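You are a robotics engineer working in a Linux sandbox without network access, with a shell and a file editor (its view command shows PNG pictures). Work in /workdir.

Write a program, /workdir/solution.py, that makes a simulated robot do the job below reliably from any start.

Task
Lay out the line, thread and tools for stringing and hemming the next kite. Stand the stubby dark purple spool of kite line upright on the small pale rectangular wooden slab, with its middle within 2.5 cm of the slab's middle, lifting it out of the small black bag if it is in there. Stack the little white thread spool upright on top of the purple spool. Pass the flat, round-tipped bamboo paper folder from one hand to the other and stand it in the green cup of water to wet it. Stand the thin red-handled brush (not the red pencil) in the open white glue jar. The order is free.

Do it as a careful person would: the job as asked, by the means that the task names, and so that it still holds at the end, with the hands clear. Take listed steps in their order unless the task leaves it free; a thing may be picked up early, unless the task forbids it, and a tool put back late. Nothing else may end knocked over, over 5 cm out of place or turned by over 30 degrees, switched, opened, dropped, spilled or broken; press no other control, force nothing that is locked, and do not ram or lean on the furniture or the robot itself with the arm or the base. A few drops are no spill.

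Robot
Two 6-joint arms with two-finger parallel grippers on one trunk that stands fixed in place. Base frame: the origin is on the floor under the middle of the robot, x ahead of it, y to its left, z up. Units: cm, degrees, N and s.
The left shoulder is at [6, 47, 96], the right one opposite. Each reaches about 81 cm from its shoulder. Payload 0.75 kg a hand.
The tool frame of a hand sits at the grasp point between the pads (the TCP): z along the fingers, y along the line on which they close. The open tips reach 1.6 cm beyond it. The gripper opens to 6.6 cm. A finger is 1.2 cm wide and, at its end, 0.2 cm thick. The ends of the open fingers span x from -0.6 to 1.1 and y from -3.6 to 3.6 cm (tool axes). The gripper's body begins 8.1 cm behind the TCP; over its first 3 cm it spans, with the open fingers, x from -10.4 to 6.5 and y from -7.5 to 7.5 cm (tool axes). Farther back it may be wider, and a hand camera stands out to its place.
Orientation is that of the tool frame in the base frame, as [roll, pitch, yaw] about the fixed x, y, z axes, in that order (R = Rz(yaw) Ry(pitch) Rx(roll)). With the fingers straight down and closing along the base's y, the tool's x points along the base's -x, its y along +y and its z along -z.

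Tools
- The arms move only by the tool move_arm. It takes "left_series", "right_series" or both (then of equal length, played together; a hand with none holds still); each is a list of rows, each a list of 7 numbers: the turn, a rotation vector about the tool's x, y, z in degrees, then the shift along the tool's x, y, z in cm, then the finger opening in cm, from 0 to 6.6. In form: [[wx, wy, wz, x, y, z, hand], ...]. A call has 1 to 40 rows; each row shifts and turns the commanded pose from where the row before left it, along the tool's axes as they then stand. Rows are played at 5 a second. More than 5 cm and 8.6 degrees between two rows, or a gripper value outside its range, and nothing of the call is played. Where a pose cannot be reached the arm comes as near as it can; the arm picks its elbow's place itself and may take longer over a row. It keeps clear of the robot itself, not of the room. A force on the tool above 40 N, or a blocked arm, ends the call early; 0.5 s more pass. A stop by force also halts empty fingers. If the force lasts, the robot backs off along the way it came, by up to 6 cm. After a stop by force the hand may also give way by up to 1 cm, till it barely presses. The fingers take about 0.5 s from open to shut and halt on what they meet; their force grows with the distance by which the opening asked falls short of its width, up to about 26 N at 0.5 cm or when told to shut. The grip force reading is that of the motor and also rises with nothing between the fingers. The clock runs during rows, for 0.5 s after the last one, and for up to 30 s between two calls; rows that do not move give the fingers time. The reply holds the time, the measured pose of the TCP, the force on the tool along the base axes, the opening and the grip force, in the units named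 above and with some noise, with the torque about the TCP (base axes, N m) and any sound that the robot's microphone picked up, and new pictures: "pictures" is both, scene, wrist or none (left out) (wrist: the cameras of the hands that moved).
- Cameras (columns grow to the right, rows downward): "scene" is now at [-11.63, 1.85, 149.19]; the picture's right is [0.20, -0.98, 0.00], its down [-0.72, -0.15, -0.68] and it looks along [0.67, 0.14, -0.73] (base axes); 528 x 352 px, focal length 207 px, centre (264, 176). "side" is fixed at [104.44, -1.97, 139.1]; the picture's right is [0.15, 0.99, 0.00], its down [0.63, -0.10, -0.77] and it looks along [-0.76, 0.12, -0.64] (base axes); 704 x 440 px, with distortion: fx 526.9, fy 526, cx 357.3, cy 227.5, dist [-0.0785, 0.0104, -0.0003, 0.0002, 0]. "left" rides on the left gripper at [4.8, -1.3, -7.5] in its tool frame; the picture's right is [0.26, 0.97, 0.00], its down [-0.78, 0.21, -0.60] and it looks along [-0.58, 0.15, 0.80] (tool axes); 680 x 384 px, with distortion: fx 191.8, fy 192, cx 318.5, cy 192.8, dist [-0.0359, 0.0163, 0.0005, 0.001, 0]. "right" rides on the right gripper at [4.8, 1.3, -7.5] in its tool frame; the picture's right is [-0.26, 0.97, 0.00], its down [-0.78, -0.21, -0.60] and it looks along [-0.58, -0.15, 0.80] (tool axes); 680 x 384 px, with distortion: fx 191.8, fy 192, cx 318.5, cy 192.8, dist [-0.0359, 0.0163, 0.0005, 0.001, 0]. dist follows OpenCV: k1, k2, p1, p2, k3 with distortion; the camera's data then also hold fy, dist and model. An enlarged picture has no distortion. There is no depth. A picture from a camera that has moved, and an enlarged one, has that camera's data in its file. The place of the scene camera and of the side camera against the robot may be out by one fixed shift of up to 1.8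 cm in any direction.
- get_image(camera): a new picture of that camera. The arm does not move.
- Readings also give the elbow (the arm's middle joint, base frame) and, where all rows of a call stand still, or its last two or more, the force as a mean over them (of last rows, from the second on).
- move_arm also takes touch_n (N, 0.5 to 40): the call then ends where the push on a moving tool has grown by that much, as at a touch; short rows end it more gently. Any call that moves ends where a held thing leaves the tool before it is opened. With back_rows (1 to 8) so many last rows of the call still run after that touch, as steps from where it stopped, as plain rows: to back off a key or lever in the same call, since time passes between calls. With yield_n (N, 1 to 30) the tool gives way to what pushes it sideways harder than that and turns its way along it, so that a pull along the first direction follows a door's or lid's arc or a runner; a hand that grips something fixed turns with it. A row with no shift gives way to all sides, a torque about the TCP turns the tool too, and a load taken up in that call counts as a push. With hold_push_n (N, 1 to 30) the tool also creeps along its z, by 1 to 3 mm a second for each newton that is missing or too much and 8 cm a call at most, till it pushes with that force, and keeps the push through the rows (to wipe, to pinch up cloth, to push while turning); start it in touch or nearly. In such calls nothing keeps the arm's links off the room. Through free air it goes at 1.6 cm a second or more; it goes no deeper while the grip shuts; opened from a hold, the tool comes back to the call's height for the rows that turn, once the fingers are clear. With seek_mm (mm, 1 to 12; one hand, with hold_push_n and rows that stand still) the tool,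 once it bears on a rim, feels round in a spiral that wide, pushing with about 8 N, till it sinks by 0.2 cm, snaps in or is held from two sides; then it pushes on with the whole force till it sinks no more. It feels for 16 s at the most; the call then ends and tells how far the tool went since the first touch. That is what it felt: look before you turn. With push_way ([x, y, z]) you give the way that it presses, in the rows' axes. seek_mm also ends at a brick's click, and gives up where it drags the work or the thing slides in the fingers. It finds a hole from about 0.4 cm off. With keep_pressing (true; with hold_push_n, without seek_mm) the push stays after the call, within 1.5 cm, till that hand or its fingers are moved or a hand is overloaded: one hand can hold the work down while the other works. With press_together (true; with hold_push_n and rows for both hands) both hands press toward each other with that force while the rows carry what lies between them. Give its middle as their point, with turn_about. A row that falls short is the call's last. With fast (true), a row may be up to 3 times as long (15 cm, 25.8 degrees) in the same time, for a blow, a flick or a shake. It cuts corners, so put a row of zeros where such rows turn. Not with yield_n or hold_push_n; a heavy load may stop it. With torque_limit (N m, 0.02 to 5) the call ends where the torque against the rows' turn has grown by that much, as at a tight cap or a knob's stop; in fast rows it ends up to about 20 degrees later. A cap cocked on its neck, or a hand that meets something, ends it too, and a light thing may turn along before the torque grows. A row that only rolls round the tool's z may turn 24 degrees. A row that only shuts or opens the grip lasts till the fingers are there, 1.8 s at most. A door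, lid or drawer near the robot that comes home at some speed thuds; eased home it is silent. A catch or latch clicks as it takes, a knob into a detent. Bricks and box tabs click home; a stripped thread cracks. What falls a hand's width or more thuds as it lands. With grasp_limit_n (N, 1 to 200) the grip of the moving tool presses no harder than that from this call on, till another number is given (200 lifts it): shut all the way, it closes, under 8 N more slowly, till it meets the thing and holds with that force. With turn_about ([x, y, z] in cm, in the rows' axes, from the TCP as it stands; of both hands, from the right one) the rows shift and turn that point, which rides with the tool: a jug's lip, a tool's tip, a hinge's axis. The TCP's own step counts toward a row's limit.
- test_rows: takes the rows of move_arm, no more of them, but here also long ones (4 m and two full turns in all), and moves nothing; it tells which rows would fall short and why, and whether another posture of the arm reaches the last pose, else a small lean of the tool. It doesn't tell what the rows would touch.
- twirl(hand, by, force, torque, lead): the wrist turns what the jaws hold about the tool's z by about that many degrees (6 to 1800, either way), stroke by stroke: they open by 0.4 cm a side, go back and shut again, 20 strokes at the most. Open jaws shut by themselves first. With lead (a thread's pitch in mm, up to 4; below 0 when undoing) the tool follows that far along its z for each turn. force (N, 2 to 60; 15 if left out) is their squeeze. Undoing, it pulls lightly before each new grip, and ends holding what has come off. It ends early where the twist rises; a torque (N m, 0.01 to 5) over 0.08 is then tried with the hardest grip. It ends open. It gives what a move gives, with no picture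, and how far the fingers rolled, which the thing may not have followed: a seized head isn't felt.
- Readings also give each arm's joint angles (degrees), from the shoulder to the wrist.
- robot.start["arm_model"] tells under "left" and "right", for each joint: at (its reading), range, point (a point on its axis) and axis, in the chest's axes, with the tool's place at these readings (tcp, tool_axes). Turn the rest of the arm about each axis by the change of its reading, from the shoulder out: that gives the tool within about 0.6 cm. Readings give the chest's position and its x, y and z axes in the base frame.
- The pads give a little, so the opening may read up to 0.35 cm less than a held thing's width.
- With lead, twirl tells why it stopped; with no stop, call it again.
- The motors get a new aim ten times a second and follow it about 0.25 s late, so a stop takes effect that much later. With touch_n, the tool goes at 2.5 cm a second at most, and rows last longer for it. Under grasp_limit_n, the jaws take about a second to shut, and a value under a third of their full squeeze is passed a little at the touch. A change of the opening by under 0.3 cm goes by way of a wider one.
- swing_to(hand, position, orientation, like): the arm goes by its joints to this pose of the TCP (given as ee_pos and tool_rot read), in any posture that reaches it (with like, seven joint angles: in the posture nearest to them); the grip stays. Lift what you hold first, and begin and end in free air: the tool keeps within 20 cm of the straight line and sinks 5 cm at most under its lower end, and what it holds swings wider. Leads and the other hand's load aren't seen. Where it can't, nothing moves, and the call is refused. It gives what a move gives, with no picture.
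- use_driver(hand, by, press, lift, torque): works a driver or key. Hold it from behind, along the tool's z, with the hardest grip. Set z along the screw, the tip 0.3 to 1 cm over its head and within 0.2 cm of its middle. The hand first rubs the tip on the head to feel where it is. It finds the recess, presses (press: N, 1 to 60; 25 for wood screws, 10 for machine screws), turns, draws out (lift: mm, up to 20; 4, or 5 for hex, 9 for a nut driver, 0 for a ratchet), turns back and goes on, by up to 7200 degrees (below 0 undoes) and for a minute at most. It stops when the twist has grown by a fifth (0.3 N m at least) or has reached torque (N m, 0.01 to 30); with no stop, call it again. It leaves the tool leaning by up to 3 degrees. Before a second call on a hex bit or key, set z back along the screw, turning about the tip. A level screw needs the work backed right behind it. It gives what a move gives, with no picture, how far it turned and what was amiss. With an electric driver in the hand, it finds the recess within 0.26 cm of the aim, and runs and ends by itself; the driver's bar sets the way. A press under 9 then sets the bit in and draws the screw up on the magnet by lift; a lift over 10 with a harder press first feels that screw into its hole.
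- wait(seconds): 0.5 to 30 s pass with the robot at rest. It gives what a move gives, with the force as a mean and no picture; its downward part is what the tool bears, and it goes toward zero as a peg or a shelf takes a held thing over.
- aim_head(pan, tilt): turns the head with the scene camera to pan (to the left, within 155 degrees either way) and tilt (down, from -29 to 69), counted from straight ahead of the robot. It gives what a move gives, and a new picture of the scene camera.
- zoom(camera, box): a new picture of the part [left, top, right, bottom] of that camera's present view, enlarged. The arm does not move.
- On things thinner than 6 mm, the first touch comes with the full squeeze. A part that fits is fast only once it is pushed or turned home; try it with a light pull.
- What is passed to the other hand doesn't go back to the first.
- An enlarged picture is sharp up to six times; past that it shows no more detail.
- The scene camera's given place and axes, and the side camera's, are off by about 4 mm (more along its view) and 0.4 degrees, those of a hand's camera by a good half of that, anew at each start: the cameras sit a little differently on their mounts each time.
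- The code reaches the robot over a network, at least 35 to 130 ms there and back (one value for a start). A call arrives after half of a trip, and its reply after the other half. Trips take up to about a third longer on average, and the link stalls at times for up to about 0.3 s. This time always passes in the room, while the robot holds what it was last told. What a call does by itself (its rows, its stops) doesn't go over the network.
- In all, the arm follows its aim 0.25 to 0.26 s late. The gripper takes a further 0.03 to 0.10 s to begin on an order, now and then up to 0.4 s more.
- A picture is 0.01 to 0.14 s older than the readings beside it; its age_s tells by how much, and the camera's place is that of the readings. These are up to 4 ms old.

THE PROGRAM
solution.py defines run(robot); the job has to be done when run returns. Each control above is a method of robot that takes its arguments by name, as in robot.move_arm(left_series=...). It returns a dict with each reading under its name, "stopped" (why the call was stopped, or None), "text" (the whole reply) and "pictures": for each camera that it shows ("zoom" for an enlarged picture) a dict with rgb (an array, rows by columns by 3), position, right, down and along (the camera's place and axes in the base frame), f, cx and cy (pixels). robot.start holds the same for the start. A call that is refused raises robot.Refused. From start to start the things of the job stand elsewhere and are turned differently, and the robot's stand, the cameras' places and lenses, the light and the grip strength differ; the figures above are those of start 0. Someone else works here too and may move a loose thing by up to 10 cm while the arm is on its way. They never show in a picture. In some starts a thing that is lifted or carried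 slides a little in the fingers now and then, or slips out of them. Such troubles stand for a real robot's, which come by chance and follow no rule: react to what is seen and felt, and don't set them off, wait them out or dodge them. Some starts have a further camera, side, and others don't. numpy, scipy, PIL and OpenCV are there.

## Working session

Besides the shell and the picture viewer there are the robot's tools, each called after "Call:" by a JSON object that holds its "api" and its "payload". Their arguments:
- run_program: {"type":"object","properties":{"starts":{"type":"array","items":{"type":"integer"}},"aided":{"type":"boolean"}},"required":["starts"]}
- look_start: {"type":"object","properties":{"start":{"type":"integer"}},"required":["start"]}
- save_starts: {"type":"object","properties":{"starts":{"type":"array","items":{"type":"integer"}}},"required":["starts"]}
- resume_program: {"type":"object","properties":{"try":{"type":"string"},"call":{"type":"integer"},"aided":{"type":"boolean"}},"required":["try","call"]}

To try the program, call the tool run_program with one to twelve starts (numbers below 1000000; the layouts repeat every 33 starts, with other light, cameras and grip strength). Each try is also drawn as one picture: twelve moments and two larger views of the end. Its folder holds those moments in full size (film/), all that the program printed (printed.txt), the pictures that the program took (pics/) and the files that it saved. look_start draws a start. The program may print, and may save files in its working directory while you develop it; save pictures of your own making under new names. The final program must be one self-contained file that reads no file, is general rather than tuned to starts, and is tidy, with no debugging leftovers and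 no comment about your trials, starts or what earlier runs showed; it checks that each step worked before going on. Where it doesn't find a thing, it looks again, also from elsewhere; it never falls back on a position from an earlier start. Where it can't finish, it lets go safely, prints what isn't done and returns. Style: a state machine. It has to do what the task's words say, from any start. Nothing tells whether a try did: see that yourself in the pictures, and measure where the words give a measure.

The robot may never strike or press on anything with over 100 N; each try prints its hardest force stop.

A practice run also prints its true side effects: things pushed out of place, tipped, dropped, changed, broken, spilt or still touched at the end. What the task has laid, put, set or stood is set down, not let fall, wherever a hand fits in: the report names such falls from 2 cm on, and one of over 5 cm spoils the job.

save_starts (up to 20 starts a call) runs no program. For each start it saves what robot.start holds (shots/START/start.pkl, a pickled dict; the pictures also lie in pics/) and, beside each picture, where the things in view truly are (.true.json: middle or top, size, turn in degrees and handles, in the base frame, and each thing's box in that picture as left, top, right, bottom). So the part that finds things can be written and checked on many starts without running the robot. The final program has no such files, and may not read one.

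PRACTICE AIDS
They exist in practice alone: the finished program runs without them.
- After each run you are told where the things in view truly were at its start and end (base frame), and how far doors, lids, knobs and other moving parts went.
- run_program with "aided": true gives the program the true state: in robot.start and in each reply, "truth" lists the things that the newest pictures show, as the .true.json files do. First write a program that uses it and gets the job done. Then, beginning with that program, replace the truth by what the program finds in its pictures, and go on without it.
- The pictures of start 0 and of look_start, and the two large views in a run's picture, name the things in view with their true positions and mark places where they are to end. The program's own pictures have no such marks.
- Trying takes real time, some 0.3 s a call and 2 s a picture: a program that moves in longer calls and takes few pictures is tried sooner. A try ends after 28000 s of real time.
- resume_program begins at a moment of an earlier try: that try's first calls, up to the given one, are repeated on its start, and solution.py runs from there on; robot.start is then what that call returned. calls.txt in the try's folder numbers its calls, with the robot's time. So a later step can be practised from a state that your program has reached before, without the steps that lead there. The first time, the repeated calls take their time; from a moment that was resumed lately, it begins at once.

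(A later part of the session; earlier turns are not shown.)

Call:
{"api": "run_program", "payload": {"starts": [138,142,153,157,154,140,141,143,147,148,149,151], "aided": true}}

```text
start 138: the program ran to its end; ended at 56 s after 41 calls; force stops 0; side effects: line spool is still touched; picture: runs/010_start138/film.png
truly, at the start (base frame, cm): line spool middle [57.5, -30.2, 73.8], turned -149.0 degrees; dye sample board middle [45.0, -7.1, 72.2], turned 140.0 degrees; thread spool middle [31.6, -16.6, 73.9], turned -9.0 degrees; bamboo paper folder middle [43.6, -26.8, 72.1], turned 156.0 degrees; rinse cup middle [38.8, 28.8, 76.1], turned -107.0 degrees; glue brush middle [41.8, 15.8, 72.1], turned -41.0 degrees; glue jar middle [65.3, 17.8, 76.4], turned -117.0 degrees; paper offcut middle [58.5, -20.8, 72.0], its own corners [[54.9, -19.4, 71.8], [56.0, -22.0, 71.8], [59.4, -22.3, 72.1], [61.8, -19.5, 71.8]], 100% lying open; paper offcut middle [59.0, -13.7, 72.0], its own corners [[56.8, -9.8, 71.8], [57.8, -15.0, 72.2], [60.7, -18.0, 71.8], [59.9, -7.6, 71.8]], 100% lying open
truly, at the end (base frame, cm): line spool middle [57.4, -30.3, 80.9], turned -150.0 degrees; dye sample board middle [45.0, -7.1, 72.2], turned 140.0 degrees; thread spool middle [31.6, -16.6, 73.9], turned -9.0 degrees; bamboo paper folder middle [43.6, -26.8, 72.1], turned 156.0 degrees; rinse cup middle [38.8, 28.8, 76.1], turned -107.0 degrees; glue brush middle [41.8, 15.8, 72.1], turned -41.0 degrees; glue jar middle [65.3, 17.8, 76.4], turned -117.0 degrees; small open bag middle [60.1, -28.1, 73.4]; paper offcut middle [58.5, -20.8, 72.0], its own corners [[54.9, -19.4, 71.8], [56.0, -22.0, 71.8], [59.4, -22.3, 72.1], [61.8, -19.5, 71.8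]], 100% lying open; paper offcut middle [62.3, -18.5, 72.0], its own corners [[60.2, -17.7, 71.9], [60.7, -18.7, 71.9], [64.5, -19.9, 71.8], [63.1, -17.8, 71.8]], 100% lying open; paper offcut middle [64.7, -16.4, 72.0], its own corners [[64.2, -13.9, 71.8], [63.3, -18.0, 71.8], [65.8, -17.3, 72.0], [65.9, -15.3, 71.8]], 100% lying open; paper offcut middle [59.0, -13.7, 72.0], its own corners [[56.8, -9.8, 71.8], [57.8, -15.0, 72.2], [60.7, -18.0, 71.8], [59.9, -7.6, 71.8]], 100% lying open; paper offcut middle [62.2, -10.3, 71.9], its own corners [[60.0, -7.3, 71.8], [56.9, -9.5, 71.8], [65.8, -13.6, 71.8], [65.5, -10.3, 71.8]], 100% lying open; paper strip middle [78.3, -35.0, 72.0], its own corners [[69.8, -33.2, 72.0], [70.1, -35.7, 72.0], [87.0, -36.1, 72.0], [86.3, -34.0, 72.0]], 100% lying open; paper offcut middle [65.2, -7.0, 71.9], its own corners [[63.2, -5.7, 72.3], [63.5, -9.4, 71.9], [66.7, -10.5, 71.8], [66.8, -4.5, 71.8]], 100% lying open
base^ [-0.40 -0.30  0.00] gap -1.8

start 142: the program ran to its end; ended at 92 s after 56 calls; force stops 0; side effects: black bag was pushed out of place; line spool is still touched; picture: runs/010_start142/film.png
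truly, at the start (base frame, cm): line spool middle [47.0, -22.6, 73.8], turned 80.0 degrees; dye sample board middle [40.7, -4.7, 72.2], turned 80.0 degrees; thread spool middle [26.4, -5.6, 73.9], turned 169.0 degrees; bamboo paper folder middle [37.1, -28.4, 72.1], turned 179.0 degrees; rinse cup middle [44.3, 18.3, 76.1], turned 13.0 degrees; glue brush middle [28.0, 15.3, 72.1], turned -116.0 degrees; glue jar middle [52.5, 7.6, 76.4], turned -16.0 degrees; paper offcut middle [54.0, -8.7, 72.0], its own corners [[51.8, -4.8, 71.8], [52.8, -10.0, 72.2], [55.7, -13.0, 71.8], [54.9, -2.6, 71.8]], 100% lying open; paper offcut middle [57.2, -5.3, 71.9], its own corners [[55.0, -2.3, 71.8], [51.9, -4.6, 71.8], [60.8, -8.6, 71.8], [60.5, -5.3, 71.8]], 100% lying open; paper offcut middle [60.2, -2.0, 71.9], its own corners [[58.2, -0.7, 72.3], [58.5, -4.4, 71.9], [61.7, -5.5, 71.8], [61.8, 0.4, 71.8]], 100% lying open; paper offcut middle [53.5, -15.8, 72.0], its own corners [[49.9, -14.4, 71.8], [51.0, -17.0, 71.8], [54.4, -17.3, 72.1], [56.8, -14.5, 71.8]], 100% lying open; paper offcut middle [57.3, -13.5, 72.0], its own corners [[55.2, -12.7, 71.9], [55.7, -13.7, 71.9], [59.5, -15.0, 71.8], [58.1, -12.8, 71.8]], 100% lying open; paper offcut middle [59.7, -11.4, 72.0], its own corners [[59.2, -8.9, 71.8], [58.3, -13.0, 71.8], [60.8, -12.3, 72.0], [60.9, -10.3, 71.8]], 100% lying open; small open bag middle [52.9, -23.3, 73.7]
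truly, at the end (base frame, cm): line spool middle [46.3, -23.4, 81.4], turned 96.0 degrees; dye sample board middle [40.7, -4.7, 72.2], turned 80.0 degrees; thread spool middle [26.4, -5.6, 73.9], turned 169.0 degrees; bamboo paper folder middle [37.1, -28.4, 72.1], turned 179.0 degrees; rinse cup middle [44.3, 18.3, 76.1], turned 13.0 degrees; glue brush middle [28.0, 15.3, 72.1], turned -116.0 degrees; glue jar middle [52.5, 7.6, 76.4], turned -16.0 degrees; small open bag middle [53.3, -28.4, 73.4]; paper offcut middle [53.5, -15.8, 72.0], its own corners [[49.9, -14.4, 71.8], [51.0, -17.0, 71.8], [54.4, -17.3, 72.1], [56.8, -14.5, 71.8]], 100% lying open; paper offcut middle [57.3, -13.5, 72.0], its own corners [[55.2, -12.7, 71.9], [55.7, -13.7, 71.9], [59.5, -15.0, 71.8], [58.1, -12.8, 71.8]], 100% lying open; paper offcut middle [54.0, -8.7, 72.0], its own corners [[51.8, -4.8, 71.8], [52.8, -10.0, 72.2], [55.7, -13.0, 71.8], [54.9, -2.6, 71.8]], 100% lying open; paper offcut middle [59.7, -11.4, 72.0], its own corners [[59.2, -8.9, 71.8], [58.3, -13.0, 71.8], [60.8, -12.3, 72.0], [60.9, -10.3, 71.8]], 100% lying open; paper offcut middle [57.2, -5.3, 71.9], its own corners [[55.0, -2.3, 71.8], [51.9, -4.6, 71.8], [60.8, -8.6, 71.8], [60.5, -5.3, 71.8]], 100% lying open; paper offcut middle [60.2, -2.0, 71.9], its own corners [[58.2, -0.7, 72.3], [58.5, -4.4, 71.9], [61.7, -5.5, 71.8], [61.8, 0.4, 71.8]], 100% lying open; paper strip middle [73.3, -30.0, 72.0], its own corners [[64.8, -28.2, 72.0], [65.1, -30.7, 72.0], [82.0, -31.1, 72.0], [81.3, -29.0, 72.0]], 100% lying open
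base [-1.20 -1.50  4.00] | re+^ [ 0.40 -5.10 -0.30] gap -0.0

start 153: the program ran to its end; ended at 82 s after 55 calls; force stops 0; side effects: line spool is still touched; picture: runs/010_start153/film.png
truly, at the start (base frame, cm): line spool middle [52.5, -24.9, 73.8], turned 20.0 degrees; dye sample board middle [42.0, -5.6, 72.2], turned -96.0 degrees; thread spool middle [26.1, -12.6, 73.9], turned -90.0 degrees; bamboo paper folder middle [35.6, -22.2, 72.1], turned -177.0 degrees; rinse cup middle [42.2, 26.7, 76.1], turned 92.0 degrees; glue brush middle [44.1, 14.3, 72.1], turned -173.0 degrees; glue jar middle [57.0, 25.7, 76.4], turned 19.0 degrees; paper offcut middle [53.5, -15.8, 72.0], its own corners [[49.9, -14.4, 71.8], [51.0, -17.0, 71.8], [54.4, -17.3, 72.1], [56.8, -14.5, 71.8]], 100% lying open; small open bag middle [55.5, -22.8, 73.4]; paper offcut middle [54.0, -8.7, 72.0], its own corners [[51.8, -4.8, 71.8], [52.8, -10.0, 72.2], [55.7, -13.0, 71.8], [54.9, -2.6, 71.8]], 100% lying open; paper offcut middle [57.3, -13.5, 72.0], its own corners [[55.2, -12.7, 71.9], [55.7, -13.7, 71.9], [59.5, -15.0, 71.8], [58.1, -12.8, 71.8]], 100% lying open; paper offcut middle [57.2, -5.3, 71.9], its own corners [[55.0, -2.3, 71.8], [51.9, -4.6, 71.8], [60.8, -8.6, 71.8], [60.5, -5.3, 71.8]], 100% lying open
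truly, at the end (base frame, cm): line spool middle [52.4, -24.8, 81.0], turned 21.0 degrees; dye sample board middle [42.0, -5.6, 72.2], turned -96.0 degrees; thread spool middle [26.1, -12.6, 73.9], turned -90.0 degrees; bamboo paper folder middle [35.6, -22.2, 72.1], turned -177.0 degrees; rinse cup middle [42.2, 26.7, 76.1], turned 92.0 degrees; glue brush middle [44.1, 14.3, 72.1], turned -173.0 degrees; glue jar middle [57.0, 25.7, 76.4], turned 19.0 degrees; small open bag middle [53.8, -24.2, 73.4]; paper offcut middle [53.5, -15.8, 72.0], its own corners [[49.9, -14.4, 71.8], [51.0, -17.0, 71.8], [54.4, -17.3, 72.1], [56.8, -14.5, 71.8]], 100% lying open; paper offcut middle [57.3, -13.5, 72.0], its own corners [[55.2, -12.7, 71.9], [55.7, -13.7, 71.9], [59.5, -15.0, 71.8], [58.1, -12.8, 71.8]], 100% lying open; paper offcut middle [59.7, -11.4, 72.0], its own corners [[59.2, -8.9, 71.8], [58.3, -13.0, 71.8], [60.8, -12.3, 72.0], [60.9, -10.3, 71.8]], 100% lying open; paper offcut middle [54.0, -8.7, 72.0], its own corners [[51.8, -4.8, 71.8], [52.8, -10.0, 72.2], [55.7, -13.0, 71.8], [54.9, -2.6, 71.8]], 100% lying open; paper offcut middle [57.2, -5.3, 71.9], its own corners [[55.0, -2.3, 71.8], [51.9, -4.6, 71.8], [60.8, -8.6, 71.8], [60.5, -5.3, 71.8]], 100% lying open; paper strip middle [73.3, -30.0, 72.0], its own corners [[64.8, -28.2, 72.0], [65.1, -30.7, 72.0], [82.0, -31.1, 72.0], [81.3, -29.0, 72.0]], 100% lying open; paper offcut middle [60.2, -2.0, 71.9], its own corners [[58.2, -0.7, 72.3], [58.5, -4.4, 71.9], [61.7, -5.5, 71.8], [61.8, 0.4, 71.8]], 100% lying open
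base [-1.10 -1.00  1.40] | re+^ [-1.70 -1.40  0.00] gap -1.7

start 157: the program ran to its end; ended at 170 s after 115 calls; force stops 0; side effects: line spool is still touched; picture: runs/010_start157/film.png
truly, at the start (base frame, cm): line spool middle [52.1, -29.1, 73.8], turned -119.0 degrees; dye sample board middle [38.4, -3.7, 72.2], turned -178.0 degrees; thread spool middle [26.1, -7.0, 73.9], turned -82.0 degrees; bamboo paper folder middle [28.0, -21.0, 72.1], turned -93.0 degrees; rinse cup middle [32.7, 32.2, 76.1], turned 26.0 degrees; glue brush middle [27.4, 10.6, 72.1], turned -67.0 degrees; glue jar middle [55.3, 25.3, 76.4], turned -158.0 degrees; paper offcut middle [54.0, -8.7, 72.0], its own corners [[51.8, -4.8, 71.8], [52.8, -10.0, 72.2], [55.7, -13.0, 71.8], [54.9, -2.6, 71.8]], 100% lying open; paper offcut middle [57.2, -5.3, 71.9], its own corners [[55.0, -2.3, 71.8], [51.9, -4.6, 71.8], [60.8, -8.6, 71.8], [60.5, -5.3, 71.8]], 100% lying open; paper offcut middle [60.2, -2.0, 71.9], its own corners [[58.2, -0.7, 72.3], [58.5, -4.4, 71.9], [61.7, -5.5, 71.8], [61.8, 0.4, 71.8]], 100% lying open; paper offcut middle [53.5, -15.8, 72.0], its own corners [[49.9, -14.4, 71.8], [51.0, -17.0, 71.8], [54.4, -17.3, 72.1], [56.8, -14.5, 71.8]], 100% lying open; small open bag middle [56.1, -23.5, 73.7]; paper offcut middle [57.3, -13.5, 72.0], its own corners [[55.2, -12.7, 71.9], [55.7, -13.7, 71.9], [59.5, -15.0, 71.8], [58.1, -12.8, 71.8]], 100% lying open; paper offcut middle [59.7, -11.4, 72.0], its own corners [[59.2, -8.9, 71.8], [58.3, -13.0, 71.8], [60.8, -12.3, 72.0], [60.9, -10.3, 71.8]], 100% lying open
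truly, at the end (base frame, cm): line spool middle [55.6, -27.3, 80.6], turned -121.0 degrees; dye sample board middle [38.4, -3.7, 72.2], turned -178.0 degrees; thread spool middle [26.1, -7.0, 73.9], turned -82.0 degrees; bamboo paper folder middle [28.0, -21.0, 72.1], turned -93.0 degrees; rinse cup middle [32.7, 32.2, 76.1], turned 26.0 degrees; glue brush middle [27.4, 10.6, 72.1], turned -67.0 degrees; glue jar middle [55.3, 25.3, 76.4], turned -158.0 degrees; small open bag middle [59.1, -21.0, 73.6]; paper offcut middle [53.5, -15.8, 72.0], its own corners [[49.9, -14.4, 71.8], [51.0, -17.0, 71.8], [54.4, -17.3, 72.1], [56.8, -14.5, 71.8]], 100% lying open; paper offcut middle [57.3, -13.5, 72.0], its own corners [[55.2, -12.7, 71.9], [55.7, -13.7, 71.9], [59.5, -15.0, 71.8], [58.1, -12.8, 71.8]], 100% lying open; paper offcut middle [59.7, -11.4, 72.0], its own corners [[59.2, -8.9, 71.8], [58.3, -13.0, 71.8], [60.8, -12.3, 72.0], [60.9, -10.3, 71.8]], 100% lying open; paper strip middle [73.3, -30.0, 72.0], its own corners [[64.8, -28.2, 72.0], [65.1, -30.7, 72.0], [82.0, -31.1, 72.0], [81.3, -29.0, 72.0]], 100% lying open; paper offcut middle [54.0, -8.7, 72.0], its own corners [[51.8, -4.8, 71.8], [52.8, -10.0, 72.2], [55.7, -13.0, 71.8], [54.9, -2.6, 71.8]], 100% lying open; paper offcut middle [57.2, -5.3, 71.9], its own corners [[55.0, -2.3, 71.8], [51.9, -4.6, 71.8], [60.8, -8.6, 71.8], [60.5, -5.3, 71.8]], 100% lying open; paper offcut middle [60.2, -2.0, 71.9], its own corners [[58.2, -0.7, 72.3], [58.5, -4.4, 71.9], [61.7, -5.5, 71.8], [61.8, 0.4, 71.8]], 100% lying open
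Setback: the purple spool has slipped out
Setback: the purple spool has slipped out
base^ [ 3.00  2.50 -0.10] gap 0.5

start 154: the program ran to its end; ended at 67 s after 41 calls; force stops 0; side effects: line spool is still touched; picture: runs/010_start154/film.png
truly, at the start (base frame, cm): line spool middle [48.7, -22.7, 73.8], turned -147.0 degrees; dye sample board middle [41.0, -7.0, 72.2], turned 0.0 degrees; thread spool middle [30.0, -13.3, 73.9], turned -69.0 degrees; bamboo paper folder middle [29.0, -25.3, 72.1], turned -128.0 degrees; rinse cup middle [42.4, 24.3, 76.1], turned -97.0 degrees; glue brush middle [33.7, 3.3, 72.1], turned 179.0 degrees; glue jar middle [49.6, 9.6, 76.4], turned 104.0 degrees; paper offcut middle [54.0, -8.7, 72.0], its own corners [[51.8, -4.8, 71.8], [52.8, -10.0, 72.2], [55.7, -13.0, 71.8], [54.9, -2.6, 71.8]], 100% lying open; paper offcut middle [57.2, -5.3, 71.9], its own corners [[55.0, -2.3, 71.8], [51.9, -4.6, 71.8], [60.8, -8.6, 71.8], [60.5, -5.3, 71.8]], 100% lying open; paper offcut middle [60.2, -2.0, 71.9], its own corners [[58.2, -0.7, 72.3], [58.5, -4.4, 71.9], [61.7, -5.5, 71.8], [61.8, 0.4, 71.8]], 100% lying open; paper offcut middle [53.5, -15.8, 72.0], its own corners [[49.9, -14.4, 71.8], [51.0, -17.0, 71.8], [54.4, -17.3, 72.1], [56.8, -14.5, 71.8]], 100% lying open; paper offcut middle [57.3, -13.5, 72.0], its own corners [[55.2, -12.7, 71.9], [55.7, -13.7, 71.9], [59.5, -15.0, 71.8], [58.1, -12.8, 71.8]], 100% lying open; paper offcut middle [59.7, -11.4, 72.0], its own corners [[59.2, -8.9, 71.8], [58.3, -13.0, 71.8], [60.8, -12.3, 72.0], [60.9, -10.3, 71.8]], 100% lying open; small open bag middle [55.6, -22.8, 73.4]
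truly, at the end (base frame, cm): line spool middle [48.7, -22.6, 80.4], turned -147.0 degrees; dye sample board middle [41.0, -7.0, 72.2], turned 0.0 degrees; thread spool middle [30.0, -13.3, 73.9], turned -69.0 degrees; bamboo paper folder middle [29.0, -25.3, 72.1], turned -128.0 degrees; rinse cup middle [42.4, 24.3, 76.1], turned -97.0 degrees; glue brush middle [33.7, 3.3, 72.1], turned 179.0 degrees; glue jar middle [49.6, 9.6, 76.4], turned 104.0 degrees; small open bag middle [55.6, -22.9, 73.4]; paper offcut middle [53.5, -15.8, 72.0], its own corners [[49.9, -14.4, 71.8], [51.0, -17.0, 71.8], [54.4, -17.3, 72.1], [56.8, -14.5, 71.8]], 100% lying open; paper offcut middle [57.3, -13.5, 72.0], its own corners [[55.2, -12.7, 71.9], [55.7, -13.7, 71.9], [59.5, -15.0, 71.8], [58.1, -12.8, 71.8]], 100% lying open; paper offcut middle [54.0, -8.7, 72.0], its own corners [[51.8, -4.8, 71.8], [52.8, -10.0, 72.2], [55.7, -13.0, 71.8], [54.9, -2.6, 71.8]], 100% lying open; paper offcut middle [59.7, -11.4, 72.0], its own corners [[59.2, -8.9, 71.8], [58.3, -13.0, 71.8], [60.8, -12.3, 72.0], [60.9, -10.3, 71.8]], 100% lying open; paper offcut middle [57.2, -5.3, 71.9], its own corners [[55.0, -2.3, 71.8], [51.9, -4.6, 71.8], [60.8, -8.6, 71.8], [60.5, -5.3, 71.8]], 100% lying open; paper offcut middle [60.2, -2.0, 71.9], its own corners [[58.2, -0.7, 72.3], [58.5, -4.4, 71.9], [61.7, -5.5, 71.8], [61.8, 0.4, 71.8]], 100% lying open; paper strip middle [73.3, -30.0, 72.0], its own corners [[64.8, -28.2, 72.0], [65.1, -30.7, 72.0], [82.0, -31.1, 72.0], [81.3, -29.0, 72.0]], 100% lying open
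base^ [ 0.00 -0.10  0.00] gap 0.3

start 140: the program ran to its end; ended at 66 s after 43 calls; force stops 0; side effects: line spool is still touched; picture: runs/010_start140/film.png
truly, at the start (base frame, cm): line spool middle [55.5, -20.7, 73.8], turned 158.0 degrees; dye sample board middle [41.5, -3.3, 72.2], turned -125.0 degrees; thread spool middle [26.2, 6.3, 73.9], turned -38.0 degrees; bamboo paper folder middle [33.8, -21.8, 72.1], turned 72.0 degrees; rinse cup middle [40.9, 26.8, 76.1], turned 36.0 degrees; glue brush middle [37.1, 14.8, 72.1], turned 155.0 degrees; glue jar middle [55.6, 18.7, 76.4], turned -177.0 degrees; paper offcut middle [53.5, -15.8, 72.0], its own corners [[49.9, -14.4, 71.8], [51.0, -17.0, 71.8], [54.4, -17.3, 72.1], [56.8, -14.5, 71.8]], 100% lying open; paper offcut middle [54.0, -8.7, 72.0], its own corners [[51.8, -4.8, 71.8], [52.8, -10.0, 72.2], [55.7, -13.0, 71.8], [54.9, -2.6, 71.8]], 100% lying open; small open bag middle [55.5, -22.8, 73.4]; paper offcut middle [57.3, -13.5, 72.0], its own corners [[55.2, -12.7, 71.9], [55.7, -13.7, 71.9], [59.5, -14.9, 71.8], [58.1, -12.8, 71.8]], 100% lying open; paper offcut middle [57.2, -5.3, 71.9], its own corners [[55.0, -2.3, 71.8], [51.9, -4.5, 71.8], [60.8, -8.6, 71.8], [60.5, -5.3, 71.8]], 100% lying open; paper offcut middle [59.7, -11.4, 72.0], its own corners [[59.2, -8.9, 71.8], [58.3, -13.0, 71.8], [60.8, -12.3, 72.0], [60.9, -10.3, 71.8]], 100% lying open; paper offcut middle [60.2, -2.0, 71.9], its own corners [[58.2, -0.7, 72.3], [58.5, -4.4, 71.9], [61.7, -5.5, 71.8], [61.8, 0.5, 71.8]], 100% lying open
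truly, at the end (base frame, cm): line spool middle [55.1, -20.8, 80.7], turned 158.0 degrees; dye sample board middle [41.5, -3.3, 72.2], turned -125.0 degrees; thread spool middle [26.2, 6.3, 73.9], turned -38.0 degrees; bamboo paper folder middle [33.8, -21.8, 72.1], turned 72.0 degrees; rinse cup middle [40.9, 26.8, 76.1], turned 36.0 degrees; glue brush middle [37.1, 14.8, 72.1], turned 155.0 degrees; glue jar middle [55.6, 18.7, 76.4], turned -177.0 degrees; small open bag middle [55.5, -22.8, 73.4]; paper offcut middle [53.5, -15.8, 72.0], its own corners [[49.9, -14.4, 71.8], [51.0, -17.0, 71.8], [54.4, -17.3, 72.1], [56.8, -14.5, 71.8]], 100% lying open; paper offcut middle [57.3, -13.5, 72.0], its own corners [[55.2, -12.7, 71.9], [55.7, -13.7, 71.9], [59.5, -14.9, 71.8], [58.1, -12.8, 71.8]], 100% lying open; paper offcut middle [59.7, -11.4, 72.0], its own corners [[59.2, -8.9, 71.8], [58.3, -13.0, 71.8], [60.8, -12.3, 72.0], [60.9, -10.3, 71.8]], 100% lying open; paper offcut middle [54.0, -8.7, 72.0], its own corners [[51.8, -4.8, 71.8], [52.8, -10.0, 72.2], [55.7, -13.0, 71.8], [54.9, -2.6, 71.8]], 100% lying open; paper offcut middle [57.2, -5.3, 71.9], its own corners [[55.0, -2.3, 71.8], [51.9, -4.5, 71.8], [60.8, -8.6, 71.8], [60.5, -5.3, 71.8]], 100% lying open; paper offcut middle [60.2, -2.0, 71.9], its own corners [[58.2, -0.7, 72.3], [58.5, -4.4, 71.9], [61.7, -5.5, 71.8], [61.8, 0.5, 71.8]], 100% lying open; paper strip middle [73.3, -30.0, 72.0], its own corners [[64.8, -28.2, 72.0], [65.1, -30.7, 72.0], [82.0, -31.1, 72.0], [81.3, -29.0, 72.0]], 100% lying open; paper scrap middle [76.3, 13.3, 72.1], its own corners [[75.0, 13.8, 72.0], [76.5, 12.0, 72.0], [77.4, 12.6, 72.0], [76.2, 14.7, 72.0]], 100% lying open
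base^ [0.00 0.00 0.00] gap -4.4

start 141: the program ran to its end; ended at 59 s after 41 calls; force stops 0; side effects: line spool is still touched; picture: runs/010_start141/film.png
truly, at the start (base frame, cm): line spool middle [57.5, -20.1, 73.8], turned -34.0 degrees; dye sample board middle [40.6, -5.2, 72.2], turned 16.0 degrees; thread spool middle [27.9, -3.5, 73.9], turned -84.0 degrees; bamboo paper folder middle [38.0, -22.5, 72.1], turned 20.0 degrees; rinse cup middle [48.5, 31.4, 76.1], turned -34.0 degrees; glue brush middle [33.1, 12.7, 72.1], turned -13.0 degrees; glue jar middle [54.2, 18.0, 76.4], turned -118.0 degrees; paper offcut middle [54.0, -3.7, 72.0], its own corners [[51.8, 0.2, 71.8], [52.8, -5.0, 72.2], [55.7, -8.0, 71.8], [54.9, 2.4, 71.8]], 100% lying open
truly, at the end (base frame, cm): line spool middle [57.4, -20.2, 80.3], turned -33.0 degrees; dye sample board middle [40.6, -5.2, 72.2], turned 16.0 degrees; thread spool middle [27.9, -3.5, 73.9], turned -84.0 degrees; bamboo paper folder middle [38.0, -22.5, 72.1], turned 20.0 degrees; rinse cup middle [48.5, 31.4, 76.1], turned -34.0 degrees; glue brush middle [33.1, 12.7, 72.1], turned -13.0 degrees; glue jar middle [54.2, 18.0, 76.4], turned -118.0 degrees; small open bag middle [55.7, -18.2, 73.5]; paper offcut middle [53.5, -10.8, 72.0], its own corners [[49.9, -9.4, 71.8], [51.0, -12.0, 71.8], [54.4, -12.3, 72.1], [56.8, -9.5, 71.8]], 100% lying open; paper offcut middle [57.3, -8.5, 72.0], its own corners [[55.2, -7.7, 71.9], [55.7, -8.7, 71.9], [59.5, -10.0, 71.8], [58.1, -7.8, 71.8]], 100% lying open; paper offcut middle [59.7, -6.4, 72.0], its own corners [[59.2, -3.9, 71.8], [58.3, -8.0, 71.8], [60.8, -7.3, 72.0], [60.9, -5.3, 71.8]], 100% lying open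; paper strip middle [73.3, -25.0, 72.0], its own corners [[64.8, -23.2, 72.0], [65.1, -25.7, 72.0], [82.0, -26.1, 72.0], [81.3, -24.0, 72.0]], 100% lying open; paper offcut middle [54.0, -3.7, 72.0], its own corners [[51.8, 0.2, 71.8], [52.8, -5.0, 72.2], [55.7, -8.0, 71.8], [54.9, 2.4, 71.8]], 100% lying open; paper offcut middle [57.2, -0.3, 71.9], its own corners [[55.0, 2.7, 71.8], [51.9, 0.4, 71.8], [60.8, -3.6, 71.8], [60.5, -0.3, 71.8]], 100% lying open; paper offcut middle [60.2, 3.0, 71.9], its own corners [[58.2, 4.3, 72.3], [58.5, 0.6, 71.9], [61.7, -0.5, 71.8], [61.8, 5.4, 71.8]], 100% lying open; paper scrap middle [76.3, 18.3, 72.1], its own corners [[75.0, 18.7, 72.0], [76.5, 17.0, 72.0], [77.4, 17.6, 72.0], [76.2, 19.7, 72.0]], 100% lying open
base^ [ 0.10 -0.10  0.00] gap -3.9

start 143: the program ran to its end; ended at 63 s after 42 calls; force stops 0; side effects: line spool is still touched; picture: runs/010_start143/film.png
truly, at the start (base frame, cm): line spool middle [55.0, -19.2, 73.8], turned -29.0 degrees; dye sample board middle [39.9, -1.1, 72.2], turned -88.0 degrees; thread spool middle [25.3, -0.7, 73.9], turned -158.0 degrees; bamboo paper folder middle [40.6, -20.3, 72.1], turned -133.0 degrees; rinse cup middle [32.8, 31.1, 76.1], turned 99.0 degrees; glue brush middle [43.5, 12.1, 72.1], turned 2.0 degrees; glue jar middle [45.1, 19.1, 76.4], turned 6.0 degrees; paper offcut middle [53.5, -10.8, 72.0], its own corners [[49.9, -9.4, 71.8], [51.0, -12.0, 71.8], [54.4, -12.3, 72.1], [56.8, -9.5, 71.8]], 100% lying open; small open bag middle [55.5, -17.8, 73.4]; paper offcut middle [54.0, -3.7, 72.0], its own corners [[51.8, 0.2, 71.8], [52.8, -5.0, 72.2], [55.7, -8.0, 71.8], [54.9, 2.4, 71.8]], 100% lying open; paper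 offcut middle [57.3, -8.5, 72.0], its own corners [[55.2, -7.7, 71.9], [55.7, -8.7, 71.9], [59.5, -10.0, 71.8], [58.1, -7.8, 71.8]], 100% lying open; paper offcut middle [57.2, -0.3, 71.9], its own corners [[55.0, 2.7, 71.8], [51.9, 0.4, 71.8], [60.8, -3.6, 71.8], [60.5, -0.3, 71.8]], 100% lying open; paper offcut middle [59.7, -6.4, 72.0], its own corners [[59.2, -3.9, 71.8], [58.3, -8.0, 71.8], [60.8, -7.3, 72.0], [60.9, -5.3, 71.8]], 100% lying open; paper offcut middle [60.2, 3.0, 71.9], its own corners [[58.2, 4.3, 72.3], [58.5, 0.6, 71.9], [61.7, -0.5, 71.8], [61.8, 5.4, 71.8]], 100% lying open
truly, at the end (base frame, cm): line spool middle [54.8, -19.3, 80.7], turned -29.0 degrees; dye sample board middle [39.9, -1.1, 72.2], turned -88.0 degrees; thread spool middle [25.3, -0.7, 73.9], turned -158.0 degrees; bamboo paper folder middle [40.6, -20.3, 72.1], turned -133.0 degrees; rinse cup middle [32.8, 31.1, 76.1], turned 99.0 degrees; glue brush middle [43.5, 12.1, 72.1], turned 2.0 degrees; glue jar middle [45.1, 19.1, 76.4], turned 6.0 degrees; small open bag middle [55.5, -17.8, 73.4]; paper offcut middle [53.5, -10.8, 72.0], its own corners [[49.9, -9.4, 71.8], [51.0, -12.0, 71.8], [54.4, -12.3, 72.1], [56.8, -9.5, 71.8]], 100% lying open; paper offcut middle [57.3, -8.5, 72.0], its own corners [[55.2, -7.7, 71.9], [55.7, -8.7, 71.9], [59.5, -10.0, 71.8], [58.1, -7.8, 71.8]], 100% lying open; paper offcut middle [59.7, -6.4, 72.0], its own corners [[59.2, -3.9, 71.8], [58.3, -8.0, 71.8], [60.8, -7.3, 72.0], [60.9, -5.3, 71.8]], 100% lying open; paper offcut middle [54.0, -3.7, 72.0], its own corners [[51.8, 0.2, 71.8], [52.8, -5.0, 72.2], [55.7, -8.0, 71.8], [54.9, 2.4, 71.8]], 100% lying open; paper strip middle [73.3, -25.0, 72.0], its own corners [[64.8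, -23.2, 72.0], [65.1, -25.7, 72.0], [82.0, -26.1, 72.0], [81.3, -24.0, 72.0]], 100% lying open; paper offcut middle [57.2, -0.3, 71.9], its own corners [[55.0, 2.7, 71.8], [51.9, 0.4, 71.8], [60.8, -3.6, 71.8], [60.5, -0.3, 71.8]], 100% lying open; paper offcut middle [60.2, 3.0, 71.9], its own corners [[58.2, 4.3, 72.3], [58.5, 0.6, 71.9], [61.7, -0.5, 71.8], [61.8, 5.4, 71.8]], 100% lying open
base^ [0.00 0.00 0.00] gap -4.8

start 147: the program ran to its end; ended at 62 s after 41 calls; force stops 0; side effects: line spool is still touched; picture: runs/010_start147/film.png
truly, at the start (base frame, cm): line spool middle [49.6, -19.1, 73.8], turned -173.0 degrees; dye sample board middle [36.0, -2.0, 72.2], turned 0.0 degrees; thread spool middle [25.0, -8.4, 73.9], turned 116.0 degrees; bamboo paper folder middle [31.7, -17.9, 72.1], turned -22.0 degrees; rinse cup middle [28.6, 29.7, 76.1], turned 131.0 degrees; glue brush middle [28.8, 15.6, 72.1], turned -137.0 degrees; glue jar middle [45.6, 12.3, 76.4], turned -17.0 degrees; small open bag middle [50.5, -17.8, 73.4]; paper offcut middle [48.5, -10.8, 72.0], its own corners [[44.9, -9.4, 71.8], [46.0, -12.0, 71.8], [49.4, -12.3, 72.1], [51.8, -9.5, 71.8]], 100% lying open; paper offcut middle [49.0, -3.7, 72.0], its own corners [[46.8, 0.2, 71.8], [47.8, -5.0, 72.2], [50.7, -8.0, 71.8], [49.9, 2.4, 71.8]], 100% lying open; paper offcut middle [52.3, -8.5, 72.0], its own corners [[50.2, -7.7, 71.9], [50.7, -8.7, 71.9], [54.5, -10.0, 71.8], [53.1, -7.8, 71.8]], 100% lying open
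truly, at the end (base frame, cm): line spool middle [49.2, -19.0, 81.0], turned -172.0 degrees; dye sample board middle [36.0, -2.0, 72.2], turned 0.0 degrees; thread spool middle [25.0, -8.4, 73.9], turned 116.0 degrees; bamboo paper folder middle [31.7, -17.9, 72.1], turned -22.0 degrees; rinse cup middle [28.6, 29.7, 76.1], turned 131.0 degrees; glue brush middle [28.8, 15.6, 72.1], turned -137.0 degrees; glue jar middle [45.6, 12.3, 76.4], turned -17.0 degrees; small open bag middle [50.5, -17.8, 73.4]; paper offcut middle [48.5, -10.8, 72.0], its own corners [[44.9, -9.4, 71.8], [46.0, -12.0, 71.8], [49.4, -12.3, 72.1], [51.8, -9.5, 71.8]], 100% lying open; paper offcut middle [52.3, -8.5, 72.0], its own corners [[50.2, -7.7, 71.9], [50.7, -8.7, 71.9], [54.5, -10.0, 71.8], [53.1, -7.8, 71.8]], 100% lying open; paper offcut middle [54.7, -6.4, 72.0], its own corners [[54.2, -3.9, 71.8], [53.3, -8.0, 71.8], [55.8, -7.3, 72.0], [55.9, -5.3, 71.8]], 100% lying open; paper offcut middle [49.0, -3.7, 72.0], its own corners [[46.8, 0.2, 71.8], [47.8, -5.0, 72.2], [50.7, -8.0, 71.8], [49.9, 2.4, 71.8]], 100% lying open; paper offcut middle [52.2, -0.3, 71.9], its own corners [[50.0, 2.7, 71.8], [46.9, 0.4, 71.8], [55.8, -3.6, 71.8], [55.5, -0.3, 71.8]], 100% lying open; paper strip middle [68.3, -25.0, 72.0], its own corners [[59.8, -23.2, 72.0], [60.1, -25.7, 72.0], [77.0, -26.1, 72.0], [76.3, -24.0, 72.0]], 100% lying open; paper offcut middle [55.2, 3.0, 71.9], its own corners [[53.2, 4.3, 72.3], [53.5, 0.6, 71.9], [56.7, -0.5, 71.8], [56.8, 5.4, 71.8]], 100% lying open; paper scrap middle [71.3, 18.3, 72.1], its own corners [[70.0, 18.7, 72.0], [71.5, 17.0, 72.0], [72.4, 17.6, 72.0], [71.2, 19.7, 72.0]], 100% lying open
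base^ [0.00 0.00 0.00] gap -4.4

start 148: the program ran to its end; ended at 66 s after 43 calls; force stops 0; side effects: line spool is still touched; picture: runs/010_start148/film.png
truly, at the start (base frame, cm): line spool middle [55.5, -16.4, 73.8], turned -164.0 degrees; dye sample board middle [41.0, -2.0, 72.2], turned 0.0 degrees; thread spool middle [31.5, -1.1, 73.9], turned 104.0 degrees; bamboo paper folder middle [41.1, -22.0, 72.1], turned 141.0 degrees; rinse cup middle [32.6, 21.0, 76.1], turned 91.0 degrees; glue brush middle [31.5, 11.3, 72.1], turned -169.0 degrees; glue jar middle [50.4, 11.8, 76.4], turned -31.0 degrees; paper offcut middle [53.5, -10.8, 72.0], its own corners [[49.9, -9.4, 71.8], [51.0, -12.0, 71.8], [54.4, -12.3, 72.1], [56.8, -9.5, 71.8]], 100% lying open
truly, at the end (base frame, cm): line spool middle [55.4, -16.3, 80.3], turned -163.0 degrees; dye sample board middle [41.0, -2.0, 72.2], turned 0.0 degrees; thread spool middle [31.5, -1.1, 73.9], turned 104.0 degrees; bamboo paper folder middle [41.1, -22.0, 72.1], turned 141.0 degrees; rinse cup middle [32.6, 21.0, 76.1], turned 91.0 degrees; glue brush middle [31.5, 11.3, 72.1], turned -169.0 degrees; glue jar middle [50.4, 11.8, 76.4], turned -31.0 degrees; small open bag middle [55.5, -17.8, 73.4]; paper offcut middle [53.5, -10.8, 72.0], its own corners [[49.9, -9.4, 71.8], [51.0, -12.0, 71.8], [54.4, -12.3, 72.1], [56.8, -9.5, 71.8]], 100% lying open; paper offcut middle [57.3, -8.5, 72.0], its own corners [[55.2, -7.7, 71.9], [55.7, -8.7, 71.9], [59.5, -9.9, 71.8], [58.1, -7.8, 71.8]], 100% lying open; paper offcut middle [59.7, -6.4, 72.0], its own corners [[59.2, -3.9, 71.8], [58.3, -8.0, 71.8], [60.8, -7.3, 72.0], [60.9, -5.3, 71.8]], 100% lying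 open; paper offcut middle [54.0, -3.7, 72.0], its own corners [[51.8, 0.2, 71.8], [52.8, -5.0, 72.2], [55.7, -8.0, 71.8], [54.9, 2.4, 71.8]], 100% lying open; paper offcut middle [57.2, -0.3, 71.9], its own corners [[55.0, 2.7, 71.8], [51.9, 0.5, 71.8], [60.8, -3.6, 71.8], [60.5, -0.3, 71.8]], 100% lying open; paper offcut middle [60.2, 3.0, 71.9], its own corners [[58.2, 4.3, 72.3], [58.5, 0.6, 71.9], [61.7, -0.5, 71.8], [61.8, 5.5, 71.8]], 100% lying open; paper strip middle [73.3, -25.0, 72.0], its own corners [[64.8, -23.2, 72.0], [65.1, -25.7, 72.0], [82.0, -26.1, 72.0], [81.3, -24.0, 72.0]], 100% lying open; paper scrap middle [76.3, 18.3, 72.1], its own corners [[75.0, 18.8, 72.0], [76.5, 17.0, 72.0], [77.4, 17.6, 72.0], [76.2, 19.7, 72.0]], 100% lying open
base^ [0.00 0.00 0.00] gap -5.1

start 149: the program ran to its end; ended at 65 s after 43 calls; force stops 0; side effects: line spool is still touched; picture: runs/010_start149/film.png
truly, at the start (base frame, cm): line spool middle [53.8, -22.6, 73.8], turned -129.0 degrees; dye sample board middle [41.7, -6.3, 72.2], turned 94.0 degrees; thread spool middle [26.7, -12.9, 73.9], turned 81.0 degrees; bamboo paper folder middle [33.3, -18.9, 72.1], turned 0.0 degrees; rinse cup middle [35.5, 16.9, 76.1], turned -74.0 degrees; glue brush middle [43.1, 4.4, 72.1], turned -10.0 degrees; glue jar middle [57.2, 25.7, 76.4], turned 81.0 degrees; paper offcut middle [54.0, -8.7, 72.0], its own corners [[51.8, -4.8, 71.8], [52.8, -10.0, 72.2], [55.7, -13.0, 71.8], [54.9, -2.6, 71.8]], 100% lying open; paper offcut middle [57.2, -5.3, 71.9], its own corners [[55.0, -2.3, 71.8], [51.9, -4.5, 71.8], [60.8, -8.6, 71.8], [60.5, -5.3, 71.8]], 100% lying open; paper offcut middle [60.2, -2.0, 71.9], its own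 corners [[58.2, -0.7, 72.3], [58.5, -4.4, 71.9], [61.7, -5.5, 71.8], [61.8, 0.5, 71.8]], 100% lying open
truly, at the end (base frame, cm): line spool middle [53.8, -22.4, 80.9], turned -132.0 degrees; dye sample board middle [41.7, -6.3, 72.2], turned 94.0 degrees; thread spool middle [26.7, -12.9, 73.9], turned 81.0 degrees; bamboo paper folder middle [33.3, -18.9, 72.1], turned 0.0 degrees; rinse cup middle [35.5, 16.9, 76.1], turned -74.0 degrees; glue brush middle [43.1, 4.4, 72.1], turned -10.0 degrees; glue jar middle [57.2, 25.7, 76.4], turned 81.0 degrees; small open bag middle [55.5, -22.8, 73.4]; paper offcut middle [53.5, -15.8, 72.0], its own corners [[49.9, -14.4, 71.8], [51.0, -17.0, 71.8], [54.4, -17.3, 72.1], [56.8, -14.5, 71.8]], 100% lying open; paper offcut middle [57.3, -13.5, 72.0], its own corners [[55.2, -12.7, 71.9], [55.7, -13.7, 71.9], [59.5, -14.9, 71.8], [58.1, -12.8, 71.8]], 100% lying open; paper offcut middle [59.7, -11.4, 72.0], its own corners [[59.2, -8.9, 71.8], [58.3, -13.0, 71.8], [60.8, -12.3, 72.0], [60.9, -10.3, 71.8]], 100% lying open; paper offcut middle [54.0, -8.7, 72.0], its own corners [[51.8, -4.8, 71.8], [52.8, -10.0, 72.2], [55.7, -13.0, 71.8], [54.9, -2.6, 71.8]], 100% lying open; paper offcut middle [57.2, -5.3, 71.9], its own corners [[55.0, -2.3, 71.8], [51.9, -4.5, 71.8], [60.8, -8.6, 71.8], [60.5, -5.3, 71.8]], 100% lying open; paper strip middle [73.3, -30.0, 72.0], its own corners [[64.8, -28.2, 72.0], [65.1, -30.7, 72.0], [82.0, -31.1, 72.0], [81.3, -29.0, 72.0]], 100% lying open; paper offcut middle [60.2, -2.0, 71.9], its own corners [[58.2, -0.7, 72.3], [58.5, -4.4, 71.9], [61.7, -5.5, 71.8], [61.8, 0.5, 71.8]], 100% lying open; paper scrap middle [76.3, 13.3, 72.1], its own corners [[75.0, 13.8, 72.0], [76.5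, 12.0, 72.0], [77.4, 12.6, 72.0], [76.2, 14.7, 72.0]], 100% lying open
base^ [0.00 0.00 0.00] gap -3.8

start 151: the program ran to its end; ended at 70 s after 46 calls; force stops 0; side effects: line spool is still touched; picture: runs/010_start151/film.png
truly, at the start (base frame, cm): line spool middle [56.9, -20.6, 73.8], turned 62.0 degrees; dye sample board middle [41.0, -7.0, 72.2], turned 0.0 degrees; thread spool middle [31.9, -5.3, 73.9], turned -130.0 degrees; bamboo paper folder middle [34.5, -22.2, 72.1], turned -43.0 degrees; rinse cup middle [31.1, 16.9, 76.1], turned 53.0 degrees; glue brush middle [42.6, 4.5, 72.1], turned 170.0 degrees; glue jar middle [52.2, 26.0, 76.4], turned -130.0 degrees; paper offcut middle [54.0, -8.7, 72.0], its own corners [[51.8, -4.8, 71.8], [52.8, -10.0, 72.2], [55.7, -13.0, 71.8], [54.9, -2.6, 71.8]], 100% lying open; paper offcut middle [57.2, -5.3, 71.9], its own corners [[55.0, -2.3, 71.8], [51.9, -4.6, 71.8], [60.8, -8.6, 71.8], [60.5, -5.3, 71.8]], 100% lying open; paper offcut middle [60.2, -2.0, 71.9], its own corners [[58.2, -0.7, 72.3], [58.5, -4.4, 71.9], [61.7, -5.5, 71.8], [61.8, 0.4, 71.8]], 100% lying open; paper offcut middle [53.5, -15.8, 72.0], its own corners [[49.9, -14.4, 71.8], [51.0, -17.0, 71.8], [54.4, -17.3, 72.1], [56.8, -14.5, 71.8]], 100% lying open; small open bag middle [55.5, -22.8, 73.4]
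truly, at the end (base frame, cm): line spool middle [56.4, -20.6, 80.5], turned 63.0 degrees; dye sample board middle [41.0, -7.0, 72.2], turned 0.0 degrees; thread spool middle [31.9, -5.3, 73.9], turned -130.0 degrees; bamboo paper folder middle [34.5, -22.2, 72.1], turned -43.0 degrees; rinse cup middle [31.1, 16.9, 76.1], turned 53.0 degrees; glue brush middle [42.6, 4.5, 72.1], turned 170.0 degrees; glue jar middle [52.2, 26.0, 76.4], turned -130.0 degrees; small open bag middle [55.5, -22.8, 73.4]; paper offcut middle [53.5, -15.8, 72.0], its own corners [[49.9, -14.4, 71.8], [51.0, -17.0, 71.8], [54.4, -17.3, 72.1], [56.8, -14.5, 71.8]], 100% lying open; paper offcut middle [57.3, -13.5, 72.0], its own corners [[55.2, -12.7, 71.9], [55.7, -13.7, 71.9], [59.5, -15.0, 71.8], [58.1, -12.8, 71.8]], 100% lying open; paper offcut middle [59.7, -11.4, 72.0], its own corners [[59.2, -8.9, 71.8], [58.3, -13.0, 71.8], [60.8, -12.3, 72.0], [60.9, -10.3, 71.8]], 100% lying open; paper offcut middle [54.0, -8.7, 72.0], its own corners [[51.8, -4.8, 71.8], [52.8, -10.0, 72.2], [55.7, -13.0, 71.8], [54.9, -2.6, 71.8]], 100% lying open; paper offcut middle [57.2, -5.3, 71.9], its own corners [[55.0, -2.3, 71.8], [51.9, -4.6, 71.8], [60.8, -8.6, 71.8], [60.5, -5.3, 71.8]], 100% lying open; paper strip middle [73.3, -30.0, 72.0], its own corners [[64.8, -28.2, 72.0], [65.1, -30.7, 72.0], [82.0, -31.1, 72.0], [81.3, -29.0, 72.0]], 100% lying open; paper offcut middle [60.2, -2.0, 71.9], its own corners [[58.2, -0.7, 72.3], [58.5, -4.4, 71.9], [61.7, -5.5, 71.8], [61.8, 0.4, 71.8]], 100% lying open; paper scrap middle [76.3, 13.3, 72.1], its own corners [[75.0, 13.7, 72.0], [76.5, 12.0, 72.0], [77.4, 12.6, 72.0], [76.2, 14.7, 72.0]], 100% lying open
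base^ [0.00 0.00 0.00] gap -3.1
```

```bash
cd /workdir; for s in 157 142; do echo == $s; grep -v learn runs/010_start$s/trace.txt | sed -n '/PICK/,$p' | grep -E '==|STOP|SOUND|BAG|grip|TEST|PRINT|loc purple|plan|HELD' | sed 's/err \[[^]]*\]//; s/ax\[0.00 0.00 1.00\]//' | cut -c1-150; done
```

```text
== 157
 24 == PICK purple spool right cpu 17
 27   loc purple spool True 0.64 [ 51.99 -29.61  73.80]  d0.03
 30   loc purple spool True 0.64 [ 52.01 -29.61  73.80]  d0.02
 31   grip right 1.5
 35   grip right 4.99
 37   grip right 4.07
 38   move right 1 [ 51.69 -29.94  80.43] tilt 8 head -120  slack 33 HELD [-0.02 -0.10  0.51] 1/1 BAG [-0.60  0.40  1.50]
 40 TEST base [-0.60  0.40  1.50]
 41   move right 1 [ 51.69 -29.94  76.43] tilt 8 head -120  slack 30 HELD [ 0.02 -0.12  0.55] 0/0 BAG [-0.70  0.50  0.00]
 42   grip right 5.17
 43   move right 1 [ 51.69 -29.94  79.43] tilt 8 head -120  slack 32 HELD [-0.05  0.25  2.70] 1/0
 44   move right 1 [ 52.06 -30.07  79.43] tilt 8 head -70  slack 28 HELD [-0.18  0.50  2.72] 0/0
 45   grip right 1.47
 46   move right 1 [ 52.06 -30.07  77.53] tilt 8 head -70  slack 27 HELD [0.11 0.39 1.16] 0/0 BAG [-0.60  0.70  0.20]
 47   grip right 5.24
 48   move right 1 [ 52.06 -30.07  76.43] tilt 8 head -70  slack 27 HELD [0.07 2.07 1.09] 1/1 BAG [0.70 1.70 0.10]
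 49   grip right 0.0
 50   move right 1 [ 52.06 -30.07  80.43] tilt 8 head -70  slack 29 HELD [-0.13  2.65  3.83] 0/0 BAG [1.20 1.60 0.30]
 52 PRINT Setback: the purple spool has slipped out
 52 == RECOVER purple spool right cpu 19
 53   grip right 0.0
 54   grip right 6.42
 55   move right 1 [ 52.14 -30.09  87.32] tilt 8 head -70  slack 35  BAG [1.40 1.70 0.10]
 55 == SURVEY purple spool right cpu 19
 62   loc purple spool True 0.75 [ 54.36 -28.41  73.80]  d2.64
 62 == CHOOSE purple spool right cpu 21
 62   plan purple spool left inf 
 62   plan purple spool right 2.72 tilt 8 head -120 hold 2.7
 62 == PICK purple spool right cpu 21
 65   loc purple spool True 0.66 [ 54.36 -28.40  73.80]  d0.00
 68   loc purple spool True 0.61 [ 54.39 -28.48  73.80]  d0.08
 69   grip right 1.54
 71   grip right 5.04
 73   grip right 4.07
 74   move right 1 [ 54.17 -28.93  80.55] tilt 8 head -120  slack 29 HELD [-0.00 -0.22 -0.05] 1/1 BAG [1.00 2.10 1.80]
 76 TEST base [1.00 2.10 1.80]
 77   move right 1 [ 54.17 -28.93  76.55] tilt 8 head -120  slack 26 HELD [ 0.00 -0.25  0.06] 0/0 BAG [0.80 1.90 0.10]
 78   grip right 5.17
 79   move right 1 [ 54.17 -28.93  79.55] tilt 8 head -120  slack 29 HELD [-0.29 -0.15  2.76] 0/0
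 80   move right 1 [ 54.60 -28.93  79.55] tilt 8 head -70  slack 24 HELD [-0.26 -0.18  2.95] 0/0
 81   grip right 1.47
 82   move right 1 [ 54.60 -28.93  77.65] tilt 8 head -70  slack 22 HELD [ 0.09 -0.24  1.10] 0/0
 83   grip right 5.17
 84   move right 1 [ 54.60 -28.93  76.55] tilt 8 head -70  slack 22 HELD [ 0.30 -1.27  0.94] 1/7 BAG [1.60 1.20 0.20]
 85   grip right 0.0
 86   move right 1 [ 54.60 -28.93  80.55] tilt 8 head -70  slack 25 HELD [-0.29  1.59  3.64] 0/0 BAG [ 3.00  2.60 -0.10]
 88 PRINT Setback: the purple spool has slipped out
 88 == RECOVER purple spool right cpu 23
 89   grip right 0.0
 90   grip right 6.36
 91 == SURVEY purple spool right cpu 23
 98   loc purple spool True 0.73 [ 55.78 -27.73  73.80]  d1.58
 98 == CHOOSE purple spool right cpu 25
 98   plan purple spool left inf 
 98   plan purple spool right 2.63 tilt 8 head -120 hold 2.7
 98 == PICK purple spool right cpu 25
101   loc purple spool True 0.73 [ 55.81 -27.70  73.80]  d0.05
104   loc purple spool True 0.66 [ 55.80 -27.69  73.80]  d0.02
105   grip right 1.45
107   grip right 4.95
109   grip right 4.07
110   move right 1 [ 55.55 -28.11  80.46] tilt 8 head -120  slack 26 HELD [-0.10 -0.16  0.30] 1/1
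113   move right 1 [ 55.55 -28.11  83.96] tilt 8 head -120  slack 30 HELD [-0.14 -0.15  0.35] 1/1
115 TEST base^ [ 3.00  2.50 -0.10]
115 PRINT base^ [ 3.00  2.50 -0.10] gap 0.5
== 142
 24 == PICK purple spool right cpu 16
 27   loc purple spool True 0.69 [ 45.45 -22.71  73.80]  d0.07
 30   loc purple spool True 0.63 [ 45.52 -22.72  73.80]  d0.07
 31   grip right 1.48
 33   move right 1 [ 45.22 -22.72  77.65] tilt 0 head 180  slack 31  BAG [-0.70 -0.50  0.10]
 35   grip right 5.02
 36   move right 2 [ 45.22 -22.72  76.50] tilt 0 head 180  slack 30  BAG [-0.70  0.10  0.00]
 37   grip right 3.99
 38   move right 1 [ 45.23 -22.82  80.28] tilt 0 head 180  slack 31 HELD [-0.89 -0.04  0.02] 1/1 BAG [-1.10 -1.40  4.00]
 40 TEST base [-1.20 -1.50  4.00]
 41   move right 1 [ 45.23 -22.82  76.28] tilt 0 head 180  slack 30 HELD [-0.90 -0.03  0.05] 1/1 BAG [-1.20 -1.60  0.60]
 42   grip right 5.17
 43   move right 1 [ 45.23 -22.82  79.28] tilt 0 head 180  slack 32 HELD [-1.18  0.31  2.92] 0/0 BAG [-0.90 -1.50  0.10]
 45   move right 1 [ 45.41 -23.01  79.28] tilt 0 head -130  slack 8 HELD [-1.27 -0.66  3.19] 1/0
 46   grip right 1.48
 47   move right 1 [ 45.41 -23.01  77.38] tilt 0 head -130  slack 8 HELD [-0.93 -0.56  1.03] 0/0 BAG [-0.10 -3.20  1.30]
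 48   grip right 5.17
 49   move right 1 [ 45.41 -23.01  76.28] tilt 0 head -130  slack 8 HELD [-0.85 -0.54 -0.29] 1/0 BAG [ 0.20 -5.00 -0.10]
 50   grip right 3.88
 51   move right 1 [ 45.41 -23.01  80.28] tilt 0 head -130  slack 8 HELD [-0.94  0.02 -0.28] 0/1 BAG [ 0.40 -5.10 -0.30]
 54   move right 1 [ 45.41 -23.01  83.78] tilt 0 head -130  slack 8 HELD [-0.97 -0.07 -0.33] 0/0
 56 TEST re+^ [ 0.40 -5.10 -0.30]
 56 PRINT base [-1.20 -1.50  4.00] | re+^ [ 0.40 -5.10 -0.30] gap -0.0
```

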